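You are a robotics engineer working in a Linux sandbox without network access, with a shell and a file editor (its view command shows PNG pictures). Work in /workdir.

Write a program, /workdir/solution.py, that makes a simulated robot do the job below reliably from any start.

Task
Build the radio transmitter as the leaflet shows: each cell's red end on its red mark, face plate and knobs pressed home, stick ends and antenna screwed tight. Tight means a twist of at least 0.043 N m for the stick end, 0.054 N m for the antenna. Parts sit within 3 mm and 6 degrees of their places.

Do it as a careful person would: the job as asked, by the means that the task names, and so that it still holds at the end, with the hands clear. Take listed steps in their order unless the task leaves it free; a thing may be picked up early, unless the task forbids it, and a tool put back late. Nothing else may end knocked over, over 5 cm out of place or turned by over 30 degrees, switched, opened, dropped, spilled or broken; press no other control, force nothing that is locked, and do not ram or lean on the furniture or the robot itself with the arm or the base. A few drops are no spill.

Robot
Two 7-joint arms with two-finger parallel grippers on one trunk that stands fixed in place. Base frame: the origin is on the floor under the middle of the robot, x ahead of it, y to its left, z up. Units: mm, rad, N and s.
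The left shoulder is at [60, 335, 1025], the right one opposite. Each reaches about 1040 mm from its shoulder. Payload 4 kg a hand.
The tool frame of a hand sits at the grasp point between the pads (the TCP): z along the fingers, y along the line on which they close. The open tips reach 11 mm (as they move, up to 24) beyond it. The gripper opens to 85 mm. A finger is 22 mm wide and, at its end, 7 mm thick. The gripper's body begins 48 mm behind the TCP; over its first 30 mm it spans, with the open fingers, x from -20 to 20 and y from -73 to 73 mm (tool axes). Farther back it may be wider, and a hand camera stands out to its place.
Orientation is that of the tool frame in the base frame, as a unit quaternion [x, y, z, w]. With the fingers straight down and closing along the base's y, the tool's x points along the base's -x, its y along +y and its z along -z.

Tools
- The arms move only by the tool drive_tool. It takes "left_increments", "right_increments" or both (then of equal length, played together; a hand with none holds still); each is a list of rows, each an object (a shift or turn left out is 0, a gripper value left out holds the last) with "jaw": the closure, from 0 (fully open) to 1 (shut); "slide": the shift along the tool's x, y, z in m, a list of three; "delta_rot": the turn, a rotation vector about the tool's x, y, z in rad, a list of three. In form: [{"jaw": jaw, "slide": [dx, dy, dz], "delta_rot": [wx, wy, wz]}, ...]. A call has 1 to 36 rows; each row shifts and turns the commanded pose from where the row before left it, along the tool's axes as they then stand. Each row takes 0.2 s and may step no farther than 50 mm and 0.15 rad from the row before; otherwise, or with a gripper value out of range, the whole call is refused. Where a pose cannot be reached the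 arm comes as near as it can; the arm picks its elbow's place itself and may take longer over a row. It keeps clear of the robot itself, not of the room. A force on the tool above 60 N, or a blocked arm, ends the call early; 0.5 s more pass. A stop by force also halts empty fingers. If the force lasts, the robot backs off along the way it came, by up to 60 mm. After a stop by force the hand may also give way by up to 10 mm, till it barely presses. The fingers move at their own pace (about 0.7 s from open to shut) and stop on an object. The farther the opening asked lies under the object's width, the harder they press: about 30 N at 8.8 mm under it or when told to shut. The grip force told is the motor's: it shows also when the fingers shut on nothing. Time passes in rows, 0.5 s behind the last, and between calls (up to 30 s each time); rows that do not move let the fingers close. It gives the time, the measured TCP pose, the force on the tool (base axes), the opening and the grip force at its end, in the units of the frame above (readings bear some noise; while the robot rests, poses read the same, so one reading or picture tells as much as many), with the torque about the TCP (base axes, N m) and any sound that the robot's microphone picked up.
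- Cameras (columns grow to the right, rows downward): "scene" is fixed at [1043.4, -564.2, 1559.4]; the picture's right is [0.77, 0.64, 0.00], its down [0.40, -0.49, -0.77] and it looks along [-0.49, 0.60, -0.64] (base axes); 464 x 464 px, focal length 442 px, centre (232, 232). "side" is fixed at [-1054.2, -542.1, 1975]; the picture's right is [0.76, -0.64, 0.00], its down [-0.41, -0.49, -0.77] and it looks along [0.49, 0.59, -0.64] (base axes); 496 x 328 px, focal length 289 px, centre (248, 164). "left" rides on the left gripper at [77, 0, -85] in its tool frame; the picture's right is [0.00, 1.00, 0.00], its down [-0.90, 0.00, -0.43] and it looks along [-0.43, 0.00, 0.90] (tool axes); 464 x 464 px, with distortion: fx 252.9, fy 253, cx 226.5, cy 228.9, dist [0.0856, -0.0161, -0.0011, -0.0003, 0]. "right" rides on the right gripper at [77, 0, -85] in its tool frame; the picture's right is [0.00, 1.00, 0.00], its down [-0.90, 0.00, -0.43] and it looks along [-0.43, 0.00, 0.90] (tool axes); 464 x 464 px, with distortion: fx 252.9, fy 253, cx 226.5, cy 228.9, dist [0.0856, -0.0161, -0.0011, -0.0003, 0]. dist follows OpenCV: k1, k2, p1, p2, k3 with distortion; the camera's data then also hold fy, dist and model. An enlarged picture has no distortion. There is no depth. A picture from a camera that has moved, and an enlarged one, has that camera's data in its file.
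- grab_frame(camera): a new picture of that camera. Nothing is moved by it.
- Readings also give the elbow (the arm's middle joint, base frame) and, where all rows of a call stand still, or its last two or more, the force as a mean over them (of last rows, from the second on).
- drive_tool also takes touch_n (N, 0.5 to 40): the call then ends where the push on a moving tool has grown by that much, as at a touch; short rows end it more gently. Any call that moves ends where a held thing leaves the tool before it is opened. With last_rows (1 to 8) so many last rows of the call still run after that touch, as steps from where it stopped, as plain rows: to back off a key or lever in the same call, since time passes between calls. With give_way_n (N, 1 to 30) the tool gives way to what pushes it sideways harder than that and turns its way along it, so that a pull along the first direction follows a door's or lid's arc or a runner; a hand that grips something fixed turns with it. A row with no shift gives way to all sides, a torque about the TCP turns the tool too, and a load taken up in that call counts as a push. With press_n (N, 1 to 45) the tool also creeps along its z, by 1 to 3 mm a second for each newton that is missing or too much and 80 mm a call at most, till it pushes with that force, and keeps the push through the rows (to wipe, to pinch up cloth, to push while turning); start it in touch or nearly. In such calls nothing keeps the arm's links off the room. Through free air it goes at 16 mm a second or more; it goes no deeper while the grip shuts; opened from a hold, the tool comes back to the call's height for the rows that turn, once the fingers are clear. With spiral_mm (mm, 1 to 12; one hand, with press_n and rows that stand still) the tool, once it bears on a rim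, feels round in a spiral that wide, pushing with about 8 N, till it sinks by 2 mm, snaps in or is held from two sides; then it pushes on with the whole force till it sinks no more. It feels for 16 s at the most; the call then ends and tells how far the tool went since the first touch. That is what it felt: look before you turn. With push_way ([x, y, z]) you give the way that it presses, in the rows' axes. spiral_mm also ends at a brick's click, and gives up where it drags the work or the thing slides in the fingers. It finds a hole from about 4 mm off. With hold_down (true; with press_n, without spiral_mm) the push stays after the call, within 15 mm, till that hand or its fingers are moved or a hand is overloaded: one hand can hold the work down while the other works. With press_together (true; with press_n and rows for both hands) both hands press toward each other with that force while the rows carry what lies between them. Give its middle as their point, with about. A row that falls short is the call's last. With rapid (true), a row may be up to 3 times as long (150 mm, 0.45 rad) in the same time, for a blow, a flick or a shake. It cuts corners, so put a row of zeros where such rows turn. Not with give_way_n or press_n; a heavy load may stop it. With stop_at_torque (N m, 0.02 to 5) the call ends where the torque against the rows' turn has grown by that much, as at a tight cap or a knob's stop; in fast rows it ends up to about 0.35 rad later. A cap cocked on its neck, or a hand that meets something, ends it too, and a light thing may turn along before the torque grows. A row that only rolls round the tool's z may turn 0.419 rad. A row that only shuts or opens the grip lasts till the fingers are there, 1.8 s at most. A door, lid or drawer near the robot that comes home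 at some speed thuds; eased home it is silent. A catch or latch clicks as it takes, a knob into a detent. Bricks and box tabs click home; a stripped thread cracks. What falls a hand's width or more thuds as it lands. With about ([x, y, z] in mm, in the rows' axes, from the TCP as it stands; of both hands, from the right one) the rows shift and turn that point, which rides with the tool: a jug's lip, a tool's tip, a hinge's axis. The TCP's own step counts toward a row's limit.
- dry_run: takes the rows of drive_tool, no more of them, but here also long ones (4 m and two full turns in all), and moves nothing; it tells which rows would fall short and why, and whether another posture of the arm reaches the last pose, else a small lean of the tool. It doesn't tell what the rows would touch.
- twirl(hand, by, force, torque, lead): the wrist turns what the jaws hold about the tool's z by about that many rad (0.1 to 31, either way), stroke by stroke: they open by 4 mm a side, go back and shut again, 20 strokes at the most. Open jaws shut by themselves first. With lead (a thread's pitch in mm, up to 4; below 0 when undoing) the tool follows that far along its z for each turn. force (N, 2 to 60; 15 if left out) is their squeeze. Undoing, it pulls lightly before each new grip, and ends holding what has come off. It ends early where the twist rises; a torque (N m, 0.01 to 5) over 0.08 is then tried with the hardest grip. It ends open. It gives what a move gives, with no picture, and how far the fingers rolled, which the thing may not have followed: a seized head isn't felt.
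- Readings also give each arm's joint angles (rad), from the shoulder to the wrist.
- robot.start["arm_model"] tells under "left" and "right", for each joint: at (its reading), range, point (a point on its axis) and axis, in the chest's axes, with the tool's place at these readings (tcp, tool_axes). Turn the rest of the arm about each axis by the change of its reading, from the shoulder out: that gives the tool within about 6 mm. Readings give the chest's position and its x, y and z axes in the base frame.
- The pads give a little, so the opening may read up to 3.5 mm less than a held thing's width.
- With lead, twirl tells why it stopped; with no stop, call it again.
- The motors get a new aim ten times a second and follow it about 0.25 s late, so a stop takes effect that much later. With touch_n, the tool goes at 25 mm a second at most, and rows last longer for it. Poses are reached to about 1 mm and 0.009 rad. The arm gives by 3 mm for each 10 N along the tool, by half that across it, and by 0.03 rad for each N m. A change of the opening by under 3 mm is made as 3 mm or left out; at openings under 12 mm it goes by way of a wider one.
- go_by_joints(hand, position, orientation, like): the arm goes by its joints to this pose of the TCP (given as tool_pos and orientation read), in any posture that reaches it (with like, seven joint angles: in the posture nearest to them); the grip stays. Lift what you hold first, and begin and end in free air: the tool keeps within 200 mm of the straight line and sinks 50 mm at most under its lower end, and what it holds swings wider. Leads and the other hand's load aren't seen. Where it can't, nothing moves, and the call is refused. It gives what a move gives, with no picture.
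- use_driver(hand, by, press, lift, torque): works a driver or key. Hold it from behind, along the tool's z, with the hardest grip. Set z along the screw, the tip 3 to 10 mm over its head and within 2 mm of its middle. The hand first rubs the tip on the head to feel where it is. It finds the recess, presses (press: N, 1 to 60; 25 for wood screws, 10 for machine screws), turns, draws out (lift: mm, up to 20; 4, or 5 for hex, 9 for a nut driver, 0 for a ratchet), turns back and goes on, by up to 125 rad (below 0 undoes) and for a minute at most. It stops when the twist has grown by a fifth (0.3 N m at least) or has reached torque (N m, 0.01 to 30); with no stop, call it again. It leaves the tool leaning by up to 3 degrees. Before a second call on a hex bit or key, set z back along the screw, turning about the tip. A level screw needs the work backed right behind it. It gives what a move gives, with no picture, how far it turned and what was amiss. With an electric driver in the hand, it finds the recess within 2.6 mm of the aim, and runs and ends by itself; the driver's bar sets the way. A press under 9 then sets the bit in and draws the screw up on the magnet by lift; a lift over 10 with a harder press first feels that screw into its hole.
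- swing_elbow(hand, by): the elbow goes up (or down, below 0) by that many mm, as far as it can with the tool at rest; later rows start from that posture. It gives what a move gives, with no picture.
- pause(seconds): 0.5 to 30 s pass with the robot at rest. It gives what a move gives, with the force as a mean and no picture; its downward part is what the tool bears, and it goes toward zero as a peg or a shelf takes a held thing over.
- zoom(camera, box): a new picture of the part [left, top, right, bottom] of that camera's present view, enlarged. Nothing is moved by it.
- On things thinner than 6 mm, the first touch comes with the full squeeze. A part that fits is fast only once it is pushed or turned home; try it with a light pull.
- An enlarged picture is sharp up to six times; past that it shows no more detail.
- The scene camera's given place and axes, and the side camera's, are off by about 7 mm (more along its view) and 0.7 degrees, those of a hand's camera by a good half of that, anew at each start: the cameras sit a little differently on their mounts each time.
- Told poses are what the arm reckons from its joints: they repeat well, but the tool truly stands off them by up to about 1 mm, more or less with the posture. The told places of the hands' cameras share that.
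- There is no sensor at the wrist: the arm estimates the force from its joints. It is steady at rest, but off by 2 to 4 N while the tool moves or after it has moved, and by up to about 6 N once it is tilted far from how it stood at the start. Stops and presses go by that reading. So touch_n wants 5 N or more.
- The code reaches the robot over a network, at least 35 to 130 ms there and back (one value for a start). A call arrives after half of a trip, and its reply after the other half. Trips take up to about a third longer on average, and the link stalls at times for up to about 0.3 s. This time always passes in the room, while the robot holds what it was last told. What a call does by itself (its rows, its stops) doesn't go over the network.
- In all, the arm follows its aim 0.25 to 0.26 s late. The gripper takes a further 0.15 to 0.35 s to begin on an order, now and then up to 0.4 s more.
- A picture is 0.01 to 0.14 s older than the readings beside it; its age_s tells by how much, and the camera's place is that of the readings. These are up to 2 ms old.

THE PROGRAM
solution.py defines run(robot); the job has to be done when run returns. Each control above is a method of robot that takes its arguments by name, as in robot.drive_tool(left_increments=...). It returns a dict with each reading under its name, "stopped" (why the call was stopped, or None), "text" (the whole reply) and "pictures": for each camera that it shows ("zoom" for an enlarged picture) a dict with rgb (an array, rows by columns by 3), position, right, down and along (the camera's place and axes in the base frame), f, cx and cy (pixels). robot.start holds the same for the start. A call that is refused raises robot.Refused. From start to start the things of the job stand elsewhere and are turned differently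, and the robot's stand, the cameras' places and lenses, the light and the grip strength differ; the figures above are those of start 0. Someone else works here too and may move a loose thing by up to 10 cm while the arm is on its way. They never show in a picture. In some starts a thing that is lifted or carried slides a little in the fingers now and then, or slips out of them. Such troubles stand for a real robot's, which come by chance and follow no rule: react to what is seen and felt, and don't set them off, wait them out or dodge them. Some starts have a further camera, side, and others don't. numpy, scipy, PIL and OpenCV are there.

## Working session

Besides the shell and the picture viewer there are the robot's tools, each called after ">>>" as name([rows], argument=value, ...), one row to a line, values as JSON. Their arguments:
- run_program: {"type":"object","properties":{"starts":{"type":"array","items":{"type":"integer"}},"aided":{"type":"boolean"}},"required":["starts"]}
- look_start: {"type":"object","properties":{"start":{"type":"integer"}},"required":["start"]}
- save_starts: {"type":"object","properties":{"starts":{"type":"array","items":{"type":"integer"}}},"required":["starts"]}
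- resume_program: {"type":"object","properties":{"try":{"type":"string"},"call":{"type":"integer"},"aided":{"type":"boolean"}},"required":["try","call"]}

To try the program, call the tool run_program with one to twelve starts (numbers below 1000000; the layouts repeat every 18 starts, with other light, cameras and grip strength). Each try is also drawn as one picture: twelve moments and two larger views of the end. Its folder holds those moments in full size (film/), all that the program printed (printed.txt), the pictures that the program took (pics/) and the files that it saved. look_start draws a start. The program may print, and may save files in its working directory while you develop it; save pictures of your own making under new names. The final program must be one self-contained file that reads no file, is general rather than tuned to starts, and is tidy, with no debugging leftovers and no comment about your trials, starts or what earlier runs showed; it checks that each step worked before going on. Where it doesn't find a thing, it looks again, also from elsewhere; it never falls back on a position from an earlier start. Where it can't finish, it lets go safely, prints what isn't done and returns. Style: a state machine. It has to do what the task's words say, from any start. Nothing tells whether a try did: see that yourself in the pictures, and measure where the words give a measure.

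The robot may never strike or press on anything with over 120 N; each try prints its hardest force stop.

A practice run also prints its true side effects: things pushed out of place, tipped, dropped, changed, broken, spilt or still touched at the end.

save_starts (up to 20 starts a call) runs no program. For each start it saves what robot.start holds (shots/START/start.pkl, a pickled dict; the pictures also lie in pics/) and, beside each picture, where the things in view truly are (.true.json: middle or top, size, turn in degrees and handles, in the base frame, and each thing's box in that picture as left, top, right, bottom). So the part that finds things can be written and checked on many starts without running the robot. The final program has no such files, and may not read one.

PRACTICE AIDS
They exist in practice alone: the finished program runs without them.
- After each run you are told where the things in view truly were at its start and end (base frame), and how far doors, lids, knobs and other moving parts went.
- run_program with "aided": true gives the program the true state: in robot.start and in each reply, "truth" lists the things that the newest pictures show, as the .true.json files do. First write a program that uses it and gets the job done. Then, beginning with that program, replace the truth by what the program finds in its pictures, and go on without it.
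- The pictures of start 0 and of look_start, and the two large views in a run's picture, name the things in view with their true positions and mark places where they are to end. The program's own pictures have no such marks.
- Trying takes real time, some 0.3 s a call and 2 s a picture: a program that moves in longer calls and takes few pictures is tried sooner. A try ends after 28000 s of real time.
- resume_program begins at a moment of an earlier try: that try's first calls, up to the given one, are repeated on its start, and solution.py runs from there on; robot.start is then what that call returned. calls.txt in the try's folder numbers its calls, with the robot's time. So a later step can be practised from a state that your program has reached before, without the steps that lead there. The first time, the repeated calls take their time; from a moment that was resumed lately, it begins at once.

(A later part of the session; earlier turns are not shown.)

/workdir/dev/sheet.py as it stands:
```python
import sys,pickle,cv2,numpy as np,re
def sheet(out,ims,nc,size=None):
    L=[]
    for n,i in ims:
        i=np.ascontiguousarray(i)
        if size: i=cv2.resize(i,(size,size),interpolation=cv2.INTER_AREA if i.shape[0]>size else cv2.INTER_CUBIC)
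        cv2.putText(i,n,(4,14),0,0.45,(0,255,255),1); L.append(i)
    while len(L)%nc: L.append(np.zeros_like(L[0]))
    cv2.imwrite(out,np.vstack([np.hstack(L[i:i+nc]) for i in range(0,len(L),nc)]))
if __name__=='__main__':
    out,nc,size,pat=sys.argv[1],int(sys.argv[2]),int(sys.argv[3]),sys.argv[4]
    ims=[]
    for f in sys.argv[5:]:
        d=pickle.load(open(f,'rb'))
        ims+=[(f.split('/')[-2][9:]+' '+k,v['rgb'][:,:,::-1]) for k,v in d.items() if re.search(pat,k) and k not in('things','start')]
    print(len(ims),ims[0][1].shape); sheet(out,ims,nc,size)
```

```bash
cd /workdir; cat src/e_bench.py; cat dev/h.py dev/ba1.py dev/t6.py dev/collect.py
```

```text
# ---------------------------------------------------------------- the bench and what lies on it

GRID = np.array([700, 1000])
LOOSE, FLAT = (8, 8, 4, 10, 10, 25), (4, 4, 0.4, 0.5, 0.5, 10)


def heights_of(tops):
    """A map in the board's frame, one cell a mm, of how high these convex things stand."""
    heights = np.full(GRID, TABLE, np.float32)
    for top in sorted(tops, key=lambda points: points[:, 2].max()):
        cells = np.rint(top[:, :2] + GRID / 2).astype(np.int32)[:, ::-1]
        cv2.fillConvexPoly(heights, cv2.convexHull(np.ascontiguousarray(cells)), float(top[:, 2].max()))
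    return heights


def look_up(heights, points):
    cells = np.clip(points[..., :2] + GRID / 2 + 0.5, 0, GRID - 1).astype(int)
    return heights[cells[..., 0], cells[..., 1]]


def blobs(view, colour, hidden):
    """The convex hulls of the patches of this colour."""
    mask = np.uint8(view.map(colour) * (1 - hidden) > 0.35)
    if colour == 'blue':
        mask = cv2.morphologyEx(mask, cv2.MORPH_CLOSE, np.ones((13, 13), np.uint8))
    return [cv2.convexHull(contour) for contour in cv2.findContours(mask, cv2.RETR_LIST, cv2.CHAIN_APPROX_NONE)[0]]


def mark_evidence(views, thing):
    """1 if the pictures show the thing's mark where its pose puts it, -1 if they don't, 0 if they can't."""
    mark, votes = thing.kind.mark, 0
    for view in views if mark else ():
        to_camera = inv(view.camera) @ thing.pose
        for _, _, pixels, normals in trace(view, [mark], to_camera, view.hand()):
            step = normals * 0.9 * view.f / to_camera[2, 3]
            inside, outside = (np.nan_to_num([view.read(view.rgb[..., i], pixels + side * step).mean() for i in range(3)])
                               for side in (-1, 1))
            if norm(step[0]) > 1.8:
                votes += 1 if norm(inside - outside) > 0.16 * norm(outside) else -1
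    return np.sign(votes)


class Bench:
    def __init__(self, case):
        self.case, self.board = case, case
        self.things = []

    def local(self, points):
        return moved(inv(self.board), points)

    def tops(self, things):
        return BOARD_TOPS + [self.local(moved(self.case, top)) for top in CASE_TOPS] \
            + [self.local(solid) for thing in things for solid in thing.solids]

    def floor(self):
        """The heights of all that a small part may lie on."""
        return heights_of(self.tops([thing for thing in self.things if thing.fitted or thing.kind is PLATE]))

    def level(self, floor, points):
        return self.board[2, 3] + np.median(look_up(floor, self.local(points)))

    def rested(self, kind, turn, eye, point, floor):
        """The pose, turned so, in which the kind rests with its first solid on the ray from the eye to the point."""
        points, centre = moved(turn, kind.points), at(turn, kind.solids[0].mean(0))
        for _ in range(2):
            height = self.level(floor, point + ring(5, 0, 7)) + centre[2] - points[:, 2].min()
            point = eye + (point - eye) * (height - eye[2]) / (point - eye)[2]
        return shift(point - centre) @ turn

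    def flattened(self, thing, floor):
        """The pose in which the thing lies flat, if it is near one."""
        kind, up = thing.kind, Z @ thing.pose[:3, :3]
        ups = np.array([Z @ rest[:3, :3] for rest in kind.rests] + [X, Y, Z, -X, -Y, -Z])
        if kind.turns == ROUND and abs(up[2]) < 0.5:
            ups = np.r_[unit(up[:2]), 0][None] * norm(kind.rests[-1][2, :2]) + Z * kind.rests[-1][2, 2]
        up = ups[(ups @ up).argmax()]
        pose = about(thing.middle, swing(thing.pose[:3, :3] @ up, Z)) @ thing.pose
        sink = self.level(floor, thing.middle + ring(5, 0, 7)) - moved(pose, kind.points)[:, 2].min()
        return shift(0, 0, sink) @ pose if abs(sink) < 3.5 and angle_between(thing.pose[:3, :3] @ up, Z) < 7 else None

    def refine(self, views, thing, floor):
        """The thing as these views show it, lying flat if it can be, and how well it fits."""
        pose, support = fit(views, thing.kind.outlines, thing.pose, LOOSE)
        flat = self.flattened(Thing(thing.kind, pose), floor)
        if flat is not None:
            flat, flat_support = fit(views, thing.kind.outlines, flat, FLAT)
            if flat_support > support - 0.15:
                pose, support = flat, max(support, flat_support)
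        return Thing(thing.kind, pose), support

    def recognise(self, views, kind, point, floor):
        """The ways in which a thing of this kind may lie near the point, as scores and things, the best first."""
        guesses, eye = [], views[0].camera[:3, 3]
        for rest in kind.rests:
            period = 360 / kind.turns if rest is UPRIGHT else 180 if kind.twins else 360
            for turn in np.arange(0, period, 18):
                pose = self.rested(kind, spin(Z, turn) @ rest, eye, point, floor)
                guesses.append(fit(views[:1], kind.outlines, pose, (8, 8, 1, 4, 4, 25), (5, 3, 1.5)))
        guesses.sort(key=lambda guess: -guess[1])
        best = max((self.refine(views, Thing(kind, pose), floor) for pose, _ in guesses[:3]), key=lambda found: found[1])
        twins = [best] + [self.refine(views, Thing(kind, best[0].pose @ about(kind.middle, twin)), floor)
                          for twin in kind.twins if best[1] > 0.3]
        return sorted(((support + 0.3 * mark_evidence(views, thing), support, thing) for thing, support in twins),
                      key=lambda found: -found[0])

    def within_reach(self, point):
        """How far the point lies beyond the board's edge."""
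        return norm(np.maximum(abs(self.local(point[None])[0] - BOARD.mean(0)) - np.ptp(BOARD, axis=0) / 2, 0)[:2])

    def notice(self, views, wanted):
        """Brings the list of loose things up to date with these wide pictures; wanted counts each kind."""
        floor = self.floor()
        for kind in (GIMBAL, ANTENNA, CELL, DISPLAY, RADIO, MENU_KNOB, STICK_END, TRIM_KNOB):
            found = []
            for view in views:
                known = [solid for thing in self.things if thing.fitted or thing.kind is not kind for solid in thing.solids]
                hidden = np.maximum(view.hand(), view.stencil([moved(inv(view.camera), solid) for solid in known], 1))
                for hull in blobs(view, kind.colour, hidden):
                    pixel, size, _ = cv2.minAreaRect(hull)
                    point = view.ground(np.array(pixel), self.board[2, 3] + 8)
                    size = np.sort(size) * at(inv(view.camera), point)[2] / view.f
                    extent = np.sort(np.ptp(kind.solids[0], axis=0))
                    if size[0] < 0.55 * extent[0] or size[0] > 1.9 * extent[1] or size[1] > 1.9 * extent[2] \
                            or self.within_reach(point) > 110 or any(view.read(
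                                view.stencil([moved(inv(view.camera), thing.solids[0])], 2), np.array([pixel]))[0] > 0.5
                                for support, thing in found if support > 0.7):
                        continue
                    _, support, thing = max(self.recognise([view], kind, point, floor), key=lambda found: found[1])
                    found.append((support, thing))
            yield kind, found


import pickle,glob,sys,time,os
sys.path.insert(0,'/workdir/dev')
from sheet import sheet
for _f in sorted(glob.glob('/workdir/src/[a-z]_*.py')): exec(compile(open(_f).read(),_f,'exec'))
np.set_printoptions(precision=2,suppress=True,linewidth=200)
class FA:
    def __init__(s,p): s.told_mount=p['told_mount']; s.mount=s.told_mount.copy(); s.balance=np.ones(3,np.float32)/130; s.side=p['side']
SETS=sorted(glob.glob('/workdir/runs/01[78]_start*/data.pkl'))
def load(f,cal=True):
    d=pickle.load(open(f,'rb')); arms={s[0]:FA(d[s[0]+'_ov0']) for s in('left','right')}; V={}
    for k,p in d.items():
        if k in('things','start'): continue
        A=arms[p['side'][0]]; A.width=p['width']; V[k]=View(A,p); V[k].thing=p.get('thing')
    case=None
    cf=f.replace('data.pkl','cal.pkl')
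    if cal and os.path.exists(cf):
        c=pickle.load(open(cf,'rb')); case=c['case']
        for h in 'lr': arms[h].mount,arms[h].balance=c[h]
    return d,arms,V,case
def show(v,outlines=(),pose=None,im=None,col=(0,255,255),k=2,held=False,to_camera=None,hidden=None):
    if im is None: im=cv2.resize(np.ascontiguousarray((255*(v.rgb/255)**0.8).astype(np.uint8)[:,:,::-1]),None,fx=k,fy=k,interpolation=cv2.INTER_CUBIC)
    if outlines:
        for _,P,px,n in trace(v,outlines,inv(v.camera)@pose if to_camera is None else to_camera,v.hand(held) if hidden is None else hidden):
            for p in px: cv2.circle(im,tuple(((p+0.5)*k*16-8).astype(int).tolist()),16,col,-1,cv2.LINE_AA,4)
    return im
def desc(p): return '%s yaw %.1f tilt %.1f'%(p[:3,3],np.degrees(np.arctan2(p[1,0],p[0,0])),angle_between(p[:3,2],Z))
exec(open('/workdir/dev/h.py').read())
POSTS=[(73,62),(73,-62),(-64,-62)]
P0=dict(gx=30,gy=47,go=24.5,gi=21.5,rx=30,rox=23.5,roy=14.5,rix=20.5,riy=11.5,dx=-65,dy=5,dox=16.5,doy=30.5,dix=13.5,diy=27.5,
  px=73,py=62,mx=-64,my=-62,pr=7,pz=30,cx=90,cy=85,cz=32,fi=1.4,fo=6.3,fx=11,ft=1.5,fs=0,fw=0,foc=0,fz=15,fl=34.5)
if os.path.exists('/workdir/dev/p1.pkl'): P0.update(pickle.load(open('/workdir/dev/p1.pkl','rb')))
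def frames(p):
    L=[((p['gx'],s*p['gy']),p['go'],p['go'],p['gi'],p['gi']) for s in(1,-1)]+[((p['rx'],0),p['rox'],p['roy'],p['rix'],p['riy']),((p['dx'],p['dy']),p['dox'],p['doy'],p['dix'],p['diy'])]
    return [o for c,a,b,e,f in L for o in(Outline(oblong(a,b,p['fz'],c),'pale',Z),Outline(oblong(e,f,p['fz'],c),'dark',Z))]
def casem(p):
    return [Outline(corners((-p['cx'],p['cx']),(-p['cy'],p['cy']),(0,p['cz'])),'dark',keep=lambda q:q[:,2]>p['cz']-0.3)]+frames(p)+[Outline(ring(p['pr'],p['pz'],24,c),'pale',Z) for c in((p['px'],p['py']),(p['px'],-p['py']),(p['mx'],p['my']))]
def fingers(w,p):
    w=85 if w>80 else w
    t=tip_length(w)-p['ft']+p['fs']*(w>50); w=w+p['fw']*(w>50); R=spin(Y,90)[:3,:3].T; out=[]
    for s in(1,-1):
        out.append(Outline(oblong(15,(p['fo']-p['fi'])/2,p['fx'],(16-t,s*(w/2+(p['fo']+p['fi'])/2)))@R,'pale',X,lambda q:abs(q[:,2]-t+16)<14.9))
        out.append(Outline(oblong(0.2,2.5,p['fx'],(0.2-t,s*(w/2+3.2)))@R,'either',X,lambda q:q[:,2]>t-0.01))
        out.append(Outline(oblong(0.2,2,p['fx'],(p['fl']-0.2-t,s*(w/2+4.1)))@R,'either',X,lambda q:q[:,2]<t-p['fl']+0.01))
    return out
NONE=np.zeros((PIXELS,PIXELS),np.float32)
def calibrate(f,p,ims=None):
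    d,arms,V,_=load(f,False); t0=time.time()
    y0=[t for t in d['things'] if t['name']=='face plate'][0]['centre'][1]-205
    out={}; CASE=casem(p)
    for h in 'lr':
        A=arms[h]; fv=[V[h+'_fing85'],V[h+'_fing14']]
        g=scatter(inv(A.told_mount),np.arange(-14,14.1,1),np.arange(-14,14.1,1),np.arange(-18,18.1,1.5),[-1,0,1])
        sc=sum(agreement(v,fingers(v.width,p),g,0.5) for v in fv)
        A.mount=inv(g[sc.argmax()]); m1=A.mount
        x,fs=align([(v,fingers(v.width,p),lambda x:inv(nudge(x)@m1),NONE) for v in fv],[3,3,3,.4,.4,.4],(1.5,1.2,1,0.7,0.5)); A.mount=nudge(x)@m1
        cv=[V[k] for k in V if k.startswith(h+'_case')]
        g=scatter(shift(685,y0,752),np.arange(-10,10.1,1),np.arange(-10,10.1,1),[-4,0,4],[-1,0,1])
        case=g[agreement(cv[0],frames(p),inv(cv[0].camera)@g,0.8).argmax()]
        m0=A.mount; piv=shift(11,0,5)
        mount=lambda x: piv@nudge(x[:6])@inv(piv)@m0
        cp=lambda x: case@nudge([x[6],x[7],x[8],0,0,x[9]])
        sights=[(v,fingers(v.width,p),lambda x:inv(mount(x)),NONE) for v in fv]+[(v,CASE,lambda x,v=v:inv(v.tool@mount(x))@cp(x),v.hand()) for v in cv]
        x,sup=align(sights,[.03,.03,.03,1,1,1,5,5,5,2],(4,3,3,2,1.5,1,0.7))
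        A.mount=mount(x); e=inv(A.told_mount)@A.mount
        if ims is not None:
            print(f[-18:-9],h,'%.1f'%sc.max(),'sup %.2f %.2f'%(fs,sup),e[:3,3],np.degrees(turn_of(e)),desc(shift(0,-y0,0)@cp(x)))
            if len(ims)<6: ims+=[(f[-12:-9],show(v,fingers(v.width,p),v.tool,hidden=NONE)) for v in fv]+[('c',show(cv[-1],CASE,cp(x)))]
        out[h]=(A.mount,A.balance); out['case']=out['case'+h]=cp(x)
    out['case']=blend(out['casel'],out['caser'],0.5)
    pickle.dump(out,open(f.replace('data.pkl','cal.pkl'),'wb'))
    return V,out
def bundle(items,p,free,nx,prior,reach=0.8):
    """items: (view, model(p), place(x_local), hidden, global index list, jitter)"""
    N=len(free)+nx; H=np.diag(np.r_[np.full(len(free),1/9.),1/np.asarray(prior)**2]); g=np.zeros(N); al=[]
    for v,model,place,hid,idx,jit in items:
        n=len(idx); T=place(np.zeros(n)); tr=trace(v,model(p),T,hid)
        if not tr: continue
        pts,nr=(np.vstack([t[i] for t in tr]) for i in(1,3)); sc=v.f/moved(T,pts)[:,2].mean()
        E,ok=map(np.concatenate,zip(*[v.edges(l,px,w,max(reach*sc,2)) for l,_,px,w in tr]))
        m=lambda T,pts,v=v:((v.pixels(moved(T,pts))-E)*nr).sum(1)/sc
        r=m(T,pts); J=[]
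        for k in free:
            q=dict(p); q[k]+=1e-4
            if k=='foc':
                f0=v.f; v.f=f0*(1+1e-7); J.append((m(T,pts)-r)/1e-4); v.f=f0; continue
            t2=trace(v,model(q),T,hid); p2=np.vstack([t[1] for t in t2])
            J.append((m(T,p2)-r)/1e-4 if p2.shape==pts.shape and abs(p2-pts).max()<0.01 else np.zeros(len(r)))
        J+=[(m(place(1e-3*e),pts)-r)/1e-3 for e in np.eye(n)]
        c=moved(T,pts).mean(0)
        J+=[(m(about(c,nudge(1e-3*e))@T,pts)-r)/1e-3 for e in np.eye(6)]
        J=np.array(J).T; w=ok*0.25/0.2**2/(1+(r/(reach/2))**2); Hh=J.T*w@J; gg=J.T*w@r
        K=Hh[:-6,-6:]@inv(Hh[-6:,-6:]+np.diag(1/(jit*np.array([1,1,1,.15,.15,.15]))**2))
        ii=np.r_[np.arange(len(free)),len(free)+np.array(idx)]
        H[np.ix_(ii,ii)]+=Hh[:-6,:-6]-K@Hh[-6:,:-6]; g[ii]+=gg[:-6]-K@gg[-6:]; al.append(abs(r[ok]))
    s=-np.linalg.solve(H,g); sd=np.sqrt(np.diag(inv(H))); al=np.concatenate(al)
    print('median miss %.3f p80 %.3f'%(np.median(al),np.percentile(al,80)))
    for k,d in zip(free,s): p[k]+=d
    print(' '.join(f'{k}={p[k]:.2f}±{e:.2f}' for k,e in zip(free,sd)))
    return s[len(free):]
if __name__=='__main__':
  p=dict(P0); free=[k for k in p if k not in sys.argv[2].split(',')]
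  for it in range(int(sys.argv[1])):
    items=[]; n=0
    for f in SETS:
        V,out=calibrate(f,p)
        for h in 'lr':
            m0=out[h][0]; case=out['case'+h]; piv=shift(11,0,5); idx=list(range(n,n+10)); n+=10
            mount=lambda x,m0=m0: piv@nudge(x[:6])@inv(piv)@m0
            for k,v in V.items():
                if k.startswith(h+'_fing'): items.append((v,lambda p,v=v:fingers(v.width,p),lambda x,mount=mount:inv(mount(x)),NONE,idx,0.05))
                if k.startswith(h+'_case'): items.append((v,casem,lambda x,v=v,mount=mount,case=case:inv(v.tool@mount(x))@case@nudge([x[6],x[7],x[8],0,0,x[9]]),v.hand(),idx,0.25))
    p['foc']=0; bundle(items,p,free,n,np.full(n,10.),1.5 if it<1 and not os.path.exists('/workdir/dev/p1.pkl') else 0.8)
  pickle.dump(p,open('/workdir/dev/p1.pkl','wb'))
  ims=[]
  for f in SETS: calibrate(f,p,ims)
  sheet('v/a.png',ims,3,600)
exec(open('/workdir/dev/h.py').read())
KN=dict(radio=RADIO,display=DISPLAY,menu=MENU_KNOB,trim=TRIM_KNOB,gimbal=GIMBAL,cell=CELL,end=STICK_END,antenna=ANTENNA,plate=PLATE)
def groups(V):
    G={}
    for k,v in V.items():
        if v.thing: G.setdefault(k.split('_')[0],[]).append(v)
    return G
if __name__=='__main__':
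  ims=[]; R={}
  for f in SETS:
    d,arms,V,case=load(f); c=pickle.load(open(f.replace('data.pkl','cal.pkl'),'rb'))
    for n,vs in groups(V).items():
        if not any(n.startswith(a) for a in sys.argv[1].split(',')): continue
        B=Bench(c['case'+vs[0].arm.side[0]]); fl=B.floor(); kind=KN[n[:-1]]; t=vs[0].thing; t0=time.time()
        if kind is PLATE: th=Thing(kind,shift(0,205,12)@B.case@shift(25,0,0)); res=[(0,)+B.refine(vs,th,fl)[::-1]]
        else:
            P=np.array(t['centre'])+([0,0,6] if kind in(GIMBAL,ANTENNA) else 0)
            res=B.recognise(vs,kind,P,fl)
        th=res[0][2]; R[f,n]=th.pose
        off=B.case[:3,3]-[685,[x for x in d['things'] if x['name']=='face plate'][0]['centre'][1]-205,752]
        print(f[-11:-9],n,' '.join('%.2f/%.2f'%r[:2] for r in res),'err',th.middle-off-t['centre'],'tilt %.0f (%d)'%(angle_between(th.pose[:3,2],Z),t['tilt']),'%.1fs'%(time.time()-t0))
        ims.append((f[-11:-9]+n,show(vs[-1],kind.outlines+([kind.mark] if kind.mark else []),th.pose,k=2)[150:778,150:778] if kind is not PLATE else show(vs[-1],kind.outlines,th.pose,k=2)))
  old=pickle.load(open('/workdir/dev/poses.pkl','rb')) if os.path.exists('/workdir/dev/poses.pkl') else {}
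  old.update(R); pickle.dump(old,open('/workdir/dev/poses.pkl','wb'))
  sheet('v/a.png',ims[::max(1,len(ims)//int(sys.argv[2]))][:int(sys.argv[2])],5,340)
import pickle, time
exec(open('/workdir/src/a_base.py').read()); 
PIXELS=464
def camera_pose(picture):
    u, _, vt = np.linalg.svd(np.c_[picture['right'], picture['down'], picture['along']])
    return frame(u @ vt, picture['position'])
class View:
    def __init__(s,arm,pic): s.pic=dict(pic,side=arm.side,width=arm.width,told_mount=arm.told_mount,pose=arm.pose)
exec(open('/workdir/src/d_arm.py').read())
np.set_printoptions(precision=2,suppress=True,linewidth=200)
def run(robot):
    log=open('log.txt','w'); data={}
    arms={s:Arm(robot,s) for s in('left','right')}
    T={}
    def clock(): return robot.pause(seconds=0.5)['time']
    def travel(A,goal):
        path=A.glide(A.aim,goal)
        t=A.t
        if path: A.follow(path)
        else: A.jump(goal)
        print(A.side,'glide' if path else 'JUMP','%.1f'%(A.t-t),'dq',A.joints-A.chain.posture(goal)[0],'q',A.joints[4:],'e',A.pose[:3,3]-goal[:3,3],file=log,flush=True)
    rd=Arm.read
    def read(s,r): rd(s,r); s.t=r['time']
    Arm.read=read
    def look(A,P,d,dist):
        c=A.viewpoints(np.array(P,float),np.array(d,float),dist)
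        cost=A.chain.strain(c)+0.5*abs(A.chain.posture(c)[0][:,4:]-A.joints[4:]).sum(1)+np.where(c[:,2,3]<870,np.inf,0)
        if not np.isfinite(cost.min()): print('no view',P,d,file=log); return False
        travel(A,c[cost.argmin()]); return True
    def keep(name,v): data[name]=v.pic
    for A in arms.values(): A.t=0; A.jump(A.rest); print(A.joints,file=log)
    truth={}
    def note():
        r=robot.grab_frame(camera='scene')
    things=[]
    def add(ts):
        for t in ts or []:
            if not any(t['name']==u['name'] and norm(np.array(t['centre'])-u['centre'])<12 for u in things): things.append(t)
    add(robot.start['truth'])
    zoom=robot.zoom
    for s,A in arms.items():
        sg=1 if s=='left' else -1; h=s[0]
        tool=spin(Y,-25)@spin(Z,180)@spin(Y,180)
        travel(A,shift(560,sg*260,950)@tool)
        for w in (85,14):
            A.grip(w); keep(f'{h}_fing{w}',A.picture(at(A.pose,[0,0,0]),135 if w>50 else 70))
        A.grip(85)
        for i,y in enumerate((260,130,0)):
            travel(A,shift(620,sg*y,960)@tool); keep(f'{h}_ov{i}',A.picture()); add(robot.grab_frame(camera=s).get('truth'))
        y0=[t for t in things if t['name']=='face plate'][0]['centre'][1]-205
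        C=np.array([685,y0,770.])
        for i,(yaw,tow,off,dist) in enumerate(((180,0,0,270),(90,-20,0,300),(10,0,0,300),(260,-20,0,300))):
            R=spin(Z,sg*tow)@spin(Y,-25 if i!=2 else -12)@spin(Z,sg*(yaw-tow))@spin(Y,180)
            cam=R@A.mount; ray=cam[:3,:3]@[0,-np.sin(0.14),np.cos(0.14)]
            g=shift(C-dist*ray-cam[:3,3])@R
            if np.isfinite(A.chain.strain(g)): travel(A,g); keep(f'{h}_case{i}',A.picture(C,250))
        names={}
        for t in list(things):
            n=t['name'].split()[-1] if t['name'].split()[0] not in('radio','display','menu','trim') else t['name'].split()[0]
            if n not in('radio','display','menu','trim','gimbal','cell','end','antenna','plate'): continue
            P=np.array(t['centre']); names[n]=names.get(n,-1)+1
            if (P[1]>y0+20)!=(sg>0): continue
            way=unit((P-A.chain.shoulder)*[1,1,0]); side=np.cross(Z,way); size={'plate':260,'antenna':150,'cell':130,'gimbal':120,'display':110}.get(n,90)
            for j,d in enumerate([-Z+0.25*side+0.1*way,-Z-0.25*side+0.1*way]+([-Z+0.9*way] if t['tilt']>30 else [])):
                if look(A,P,d,300 if j<2 else 260): keep(f'{n}{names[n]}_{j}',A.picture(P,size)); data[f'{n}{names[n]}_{j}']['thing']=t
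        travel(A,A.rest)
    data['things']=things; data['start']={k:v for k,v in robot.start.items()}
    pickle.dump(data,open('data.pkl','wb'))
```

```bash
cd /workdir; cat dev/sheet.py; head -c 3000 v/all.txt; python dev/t6.py gimbal 15 2>&1 | tail -22
```

```text
import sys,pickle,cv2,numpy as np,re
def sheet(out,ims,nc,size=None):
    L=[]
    for n,i in ims:
        i=np.ascontiguousarray(i)
        if size: i=cv2.resize(i,(size,size),interpolation=cv2.INTER_AREA if i.shape[0]>size else cv2.INTER_CUBIC)
        cv2.putText(i,n,(4,14),0,0.45,(0,255,255),1); L.append(i)
    while len(L)%nc: L.append(np.zeros_like(L[0]))
    cv2.imwrite(out,np.vstack([np.hstack(L[i:i+nc]) for i in range(0,len(L),nc)]))
if __name__=='__main__':
    out,nc,size,pat=sys.argv[1],int(sys.argv[2]),int(sys.argv[3]),sys.argv[4]
    ims=[]
    for f in sys.argv[5:]:
        d=pickle.load(open(f,'rb'))
        ims+=[(f.split('/')[-2][9:]+' '+k,v['rgb'][:,:,::-1]) for k,v in d.items() if re.search(pat,k) and k not in('things','start')]
    print(len(ims),ims[0][1].shape); sheet(out,ims,nc,size)
== 0 [433.9, 152.5, 1101.0] [439.3, -319.4, 1056.8] [-0.1, 0.1, 1024.9] ['scene', 'right', 'left', 'side'] 252.9 (464, 464, 3)
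   antenna [780.0, -277.0, 796.0] [14.0, 14.0, 88.0] -90.0 0 [752.0, 840.0]
   display module [689.0, -192.0, 765.0] [54.0, 26.0, 26.0] -43.0 0 [752.0, 778.0]
   face plate [710.0, 200.0, 774.0] [170.0, 180.0, 21.0] -90.0 0 [764.0, 785.0]
   folded teal t-shirt [638.0, -435.0, 771.0] [215.0, 244.0, 21.0] -89.0 0 [761.0, 781.0]
   folded teal t-shirt [647.0, -442.0, 750.0] [215.0, 244.0, 21.0] -91.0 0 [738.0, 762.0]
   gear grease jar [590.0, 370.0, 769.0] [46.0, 46.0, 59.0] -90.0 0 [740.0, 799.0]
   menu knob [565.0, 22.0, 760.0] [27.0, 27.0, 16.0] 162.0 0 [752.0, 768.0]
   radio module [705.0, -270.0, 762.0] [22.0, 40.0, 21.0] -6.0 0 [752.0, 773.0]
   round cell [570.0, -266.0, 761.0] [65.0, 18.0, 18.0] -180.0 10 [750.0, 771.0]
   round cell [570.0, -204.0, 761.0] [65.0, 18.0, 18.0] 0.0 10 [750.0, 771.0]
   stick end [609.0, -127.0, 759.0] [15.0, 15.0, 25.0] 28.0 86 [751.0, 767.0]
   stick end [660.0, -277.0, 759.0] [15.0, 15.0, 25.0] 163.0 86 [751.0, 767.0]
   stick gimbal [528.0, -151.0, 778.0] [42.0, 42.0, 53.0] 56.0 0 [752.0, 805.0]
   stick gimbal [765.0, -220.0, 778.0] [42.0, 42.0, 53.0] -94.0 0 [752.0, 805.0]
   trim knob [534.0, 237.0, 760.0] [16.0, 16.0, 17.0] 114.0 0 [752.0, 769.0]
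   trim knob [597.0, 191.0, 760.0] [16.0, 16.0, 17.0] 18.0 0 [752.0, 769.0]
== 1 [430.8, 160.4, 1067.6] [478.6, -257.3, 1017.2] [0.0, -0.0, 1024.9] ['scene', 'right', 'left', 'side'] 252.9 (464, 464, 3)
   antenna [780.0, -227.0, 796.0] [14.0, 14.0, 88.0] -90.0 0 [752.0, 840.0]
   display module [699.0, -144.0, 765.0] [54.0, 26.0, 26.0] -8.0 0 [752.0, 778.0]
   face plate [710.0, 250.0, 774.0] [170.0, 180.0, 21.0] -90.0 0 [764.0, 785.0]
   folded teal t-shirt [638.0, -385.0, 771.0] [215.0, 244.0, 21.0] -89.0 0 [761.0, 781.0]
   folded teal t-shirt [647.0, -392.0, 750.0] [215.0, 244.0, 21.0] -91.0 0 [738.0, 762.0]
   menu knob [533.0, 108.0, 760.0] [27.0, 27.0, 16.0] -136.0 0 [752.0, 768.0]
   radio module [726.0, -208.0, 762.0] [22.0, 40.0, 21.0] -30.0 0 [752.0, 773.0]
   round cell [570.0, -216.0, 761.0] [65.0, 18.0, 18.0] -180.0 10 [750.0, 771.0]
   round cell [570.0, -154.0, 761.0] [65.0, 18.0, 18.0] 0.0 10 [750.0, 771.0]
   stick end [533.0, -118.0, 759.0] [15.0, 15.0, 25.0] 107.0 86 [751.0, 767.0]
   stick end [565.0, 0.0, 759.0] [15.0, 15.0, 25.0] 52.0 86 [751.0, 767.0]
   stick gimbal [736.0, -82.0, 778.0] [42.0, 42.0, 53.0] 32.0 0 [752.0, 805.0]
   stick gimbal [806.0, -167.0, 778.0] [42.0, 42.0, 53.0] -31.0 0 [752.0, 805.0]
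   transmitter building board [665.0, 45.0, 752.0] [600.0, 290.0, 24.0] -90.0 0 [740.0, 764.0]
   trim knob [529.0, 323.0, 760.0] [16.0, 16.0, 17.0] -123.0 0 [752.0, 769.0]
   trim knob [592.0, 187.0, 760.0] [16.0, 16.0, 17.0] -162.0 0 [752.0, 769.0]
== 2 [425.2, 175.0, 1067.4] [421.3, -185.5, 1074.3] [-0.0, 0.0, 1024.8] ['scene', 'right', 'left', 'side'] 252.9 (464, 464, 3)
   antenna [780.0, -227.0, 79612 gimbal0 0.68/0.68 err [-0.22 -0.08 -1.5 ] tilt 0 (0) 0.2s
12 gimbal1 0.67/0.67 err [-0.1  -0.22 -1.23] tilt 0 (0) 0.2s
t7 gimbal0 0.53/0.53 err [ 0.18 -0.51 -4.42] tilt 2 (0) 0.1s
t7 gimbal1 0.64/0.64 err [-0.3  -0.01 -3.15] tilt 1 (0) 0.1s
20 gimbal0 0.60/0.60 err [-1.04 -0.13 -3.16] tilt 15 (16) 0.1s
20 gimbal1 0.73/0.73 err [-0.35 -0.73 -0.92] tilt 0 (0) 0.2s
21 gimbal0 0.57/0.57 err [-0.78  0.33 -3.43] tilt 13 (14) 0.1s
21 gimbal1 0.72/0.72 err [-0.12 -0.44 -1.49] tilt 0 (0) 0.1s
23 gimbal0 0.67/0.67 err [ 1.07 -0.61 -1.91] tilt 20 (21) 0.1s
23 gimbal1 0.69/0.69 err [-0.26 -0.46 -1.39] tilt 0 (0) 0.1s
24 gimbal0 0.70/0.70 err [-0.69 -0.85 -0.67] tilt 0 (0) 0.2s
24 gimbal1 0.43/0.43 err [ 0.04 -1.41 -5.22] tilt 0 (18) 0.1s
26 gimbal0 0.60/0.60 err [-1.08  0.01 -2.84] tilt 16 (16) 0.1s
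26 gimbal1 0.74/0.74 err [ 0.02  0.05 -1.11] tilt 0 (0) 0.2s
27 gimbal0 0.62/0.62 err [-1.74 -0.27 -1.85] tilt 16 (16) 0.1s
27 gimbal1 0.70/0.70 err [-0.37  0.06 -1.32] tilt 0 (0) 0.1s
29 gimbal1 0.73/0.73 err [ 1.17 -1.31 -3.36] tilt 1 (0) 0.1s
31 gimbal0 0.58/0.58 err [-1.08  0.44 -3.9 ] tilt 13 (14) 0.1s
31 gimbal1 0.71/0.71 err [-0.22  0.04 -1.27] tilt 0 (0) 0.1s
```

View /workdir/v/a.png

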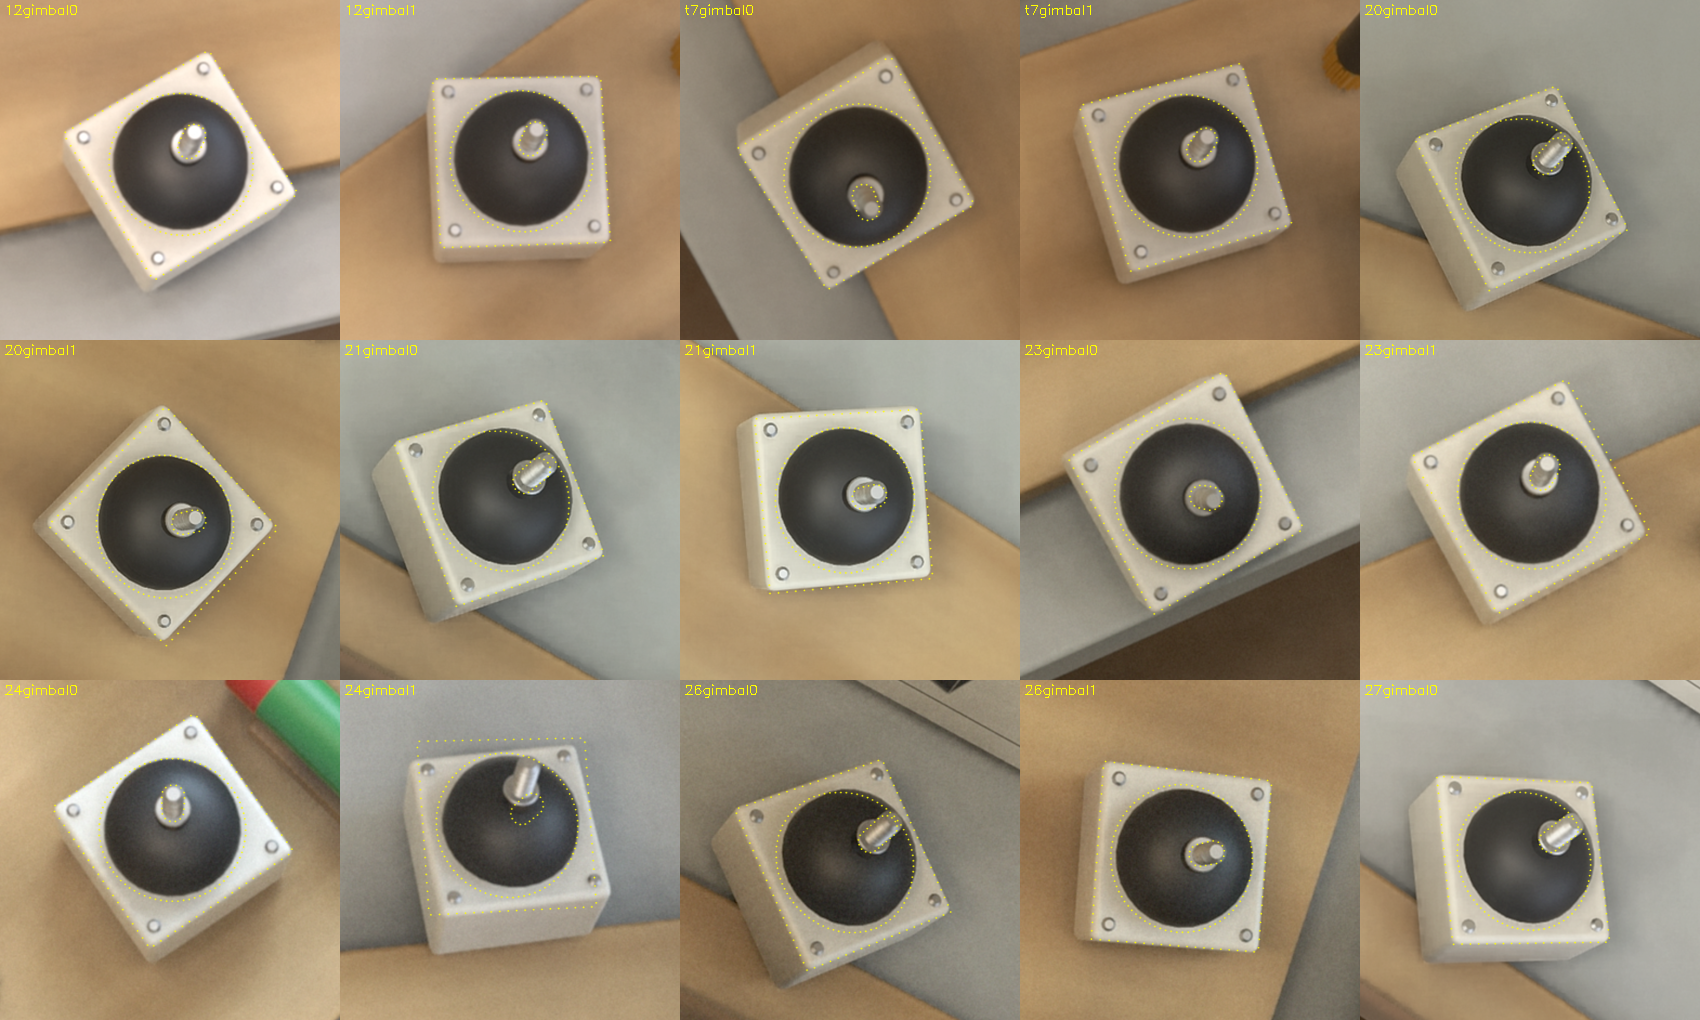

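```bash
cd /workdir; python dev/t6.py radio,display,menu,trim,cell,end 30 2>&1 | cut -c1-130 | awk 'NR%2==0'
```

```text
12 radio0 1.23/0.93 0.93/0.93 0.88/0.88 0.88/0.88 err [ 0.25 -0.28 -0.11] tilt 1 (0) 0.1s
12 cell0 0.94/0.94 0.46/0.46 err [-0.7   0.26  0.22] tilt 90 (10) 0.1s
12 end0 1.20/0.90 0.49/0.49 err [ 0.41 -0.15  0.82] tilt 180 (180) 0.1s
12 trim1 0.64/0.64 0.38/0.68 err [ 0.26 -0.13  0.76] tilt 0 (0) 0.1s
t7 end0 0.75/0.75 0.63/0.63 err [ 0.15 -0.05 -2.61] tilt 87 (85) 0.1s
t7 trim1 0.54/0.54 0.22/0.52 err [-0.02 -0.2   0.35] tilt 0 (0) 0.1s
t7 radio0 0.60/0.60 0.52/0.52 0.30/0.60 0.20/0.50 err [ 2.08 -0.17 -2.38] tilt 76 (90) 0.1s
t7 cell0 0.95/0.95 0.47/0.47 err [-0.1  -0.15 -1.02] tilt 90 (10) 0.1s
t7 end1 0.74/0.74 0.29/0.59 err [-0.02 -0.7  -0.01] tilt 87 (87) 0.1s
20 trim1 0.59/0.59 0.26/0.56 err [ 0.38 -0.34  0.8 ] tilt 0 (0) 0.1s
20 display0 0.92/0.62 0.61/0.61 0.61/0.61 0.61/0.61 err [-0.16  0.19 -1.01] tilt 0 (0) 0.1s
20 cell1 0.97/0.97 0.46/0.46 err [ 0.35 -0.09 -0.09] tilt 90 (10) 0.1s
20 end1 0.63/0.63 0.62/0.62 err [-0.45  0.1   0.11] tilt 87 (87) 0.1s
21 trim0 0.64/0.64 0.32/0.62 err [0.17 0.67 2.95] tilt 7 (0) 0.1s
21 radio0 1.24/0.94 0.94/0.94 0.74/0.74 0.74/0.74 err [ 0.31  0.18 -0.19] tilt 0 (0) 0.1s
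21 cell0 0.93/0.93 0.47/0.47 err [-0.61  0.62  0.34] tilt 90 (10) 0.1s
21 end0 0.98/0.68 0.61/0.61 err [ 0.68  0.3  -0.15] tilt 87 (86) 0.1s
21 menu0 0.58/0.58 0.31/0.61 err [-1.11  0.72  2.03] tilt 54 (0) 0.0s
23 trim1 0.47/0.47 0.18/0.48 err [0.72 1.13 3.46] tilt 11 (0) 0.1s
23 radio0 1.21/0.91 0.91/0.91 0.75/0.75 0.75/0.75 err [ 0.29 -0.21 -0.07] tilt 0 (0) 0.1s
23 cell0 0.88/0.88 0.39/0.39 err [-0.47  0.08  0.6 ] tilt 90 (10) 0.1s
23 end0 0.90/0.60 0.55/0.55 err [ 0.85 -0.9  -0.22] tilt 87 (87) 0.1s
24 trim0 0.60/0.60 0.28/0.58 err [1.91 0.41 0.51] tilt 0 (0) 0.1s
24 menu0 0.61/0.61 0.30/0.60 err [ 0.45 -0.65  0.42] tilt 53 (0) 0.1s
24 display0 0.96/0.66 0.59/0.59 0.59/0.59 0.59/0.59 err [ 0.55 -0.12 -0.53] tilt 0 (0) 0.1s
24 cell1 0.91/0.91 0.47/0.47 err [ 1.43 -1.05 -1.38] tilt 90 (10) 0.1s
24 end1 0.65/0.65 0.62/0.62 err [ 1.31  0.94 -0.49] tilt 87 (87) 0.1s
26 menu0 0.61/0.61 0.29/0.59 err [-0.3  -0.53  3.83] tilt 15 (0) 0.0s
26 display0 0.99/0.69 0.69/0.69 0.69/0.69 0.69/0.69 err [ 0.1   0.26 -0.95] tilt 0 (0) 0.1s
26 cell1 0.92/0.92 0.47/0.47 err [ 0.69 -0.12  0.52] tilt 90 (10) 0.1s
26 end1 0.71/0.71 0.66/0.66 err [0.14 0.64 1.21] tilt 87 (87) 0.1s
27 trim0 0.58/0.58 0.27/0.57 err [1.13 0.88 1.8 ] tilt 12 (0) 0.1s
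27 radio0 1.18/0.88 0.89/0.89 0.89/0.89 0.88/0.88 err [-0.35  0.29  0.05] tilt 0 (0) 0.1s
27 cell0 0.90/0.90 0.45/0.45 err [-1.13  0.31  0.52] tilt 90 (10) 0.1s
27 end0 1.24/0.94 0.57/0.57 err [-0.27 -0.05  1.1 ] tilt 180 (180) 0.1s
27 menu0 0.66/0.66 0.39/0.69 err [-0.27 -0.75  5.71] tilt 16 (0) 0.1s
29 trim1 0.59/0.59 0.34/0.64 err [ 0.54 -0.59  2.78] tilt 8 (0) 0.1s
29 radio0 1.24/0.94 0.94/0.94 0.78/0.78 0.78/0.78 err [ 0.79 -1.1  -1.03] tilt 0 (0) 0.1s
29 cell0 0.95/0.95 0.49/0.49 err [-0.31 -0.54 -2.29] tilt 90 (10) 0.1s
29 end0 0.69/0.69 0.37/0.67 err [-0.54  0.05 -0.64] tilt 87 (87) 0.1s
31 end0 0.71/0.71 0.64/0.64 err [ 0.4   0.11 -0.12] tilt 87 (87) 0.1s
31 trim1 0.74/0.74 0.73/0.73 err [ 0.62 -0.12  3.54] tilt 92 (90) 0.1s
31 display0 0.98/0.68 0.68/0.68 0.68/0.68 0.68/0.68 err [ 0.06  0.13 -0.49] tilt 0 (0) 0.1s
31 cell1 0.66/0.66 0.39/0.39 err [-4.71  0.18  0.52] tilt 90 (10) 0.1s
31 menu0 0.60/0.60 0.31/0.61 err [-0.58  0.26  0.01] tilt 54 (0) 0.0s
```

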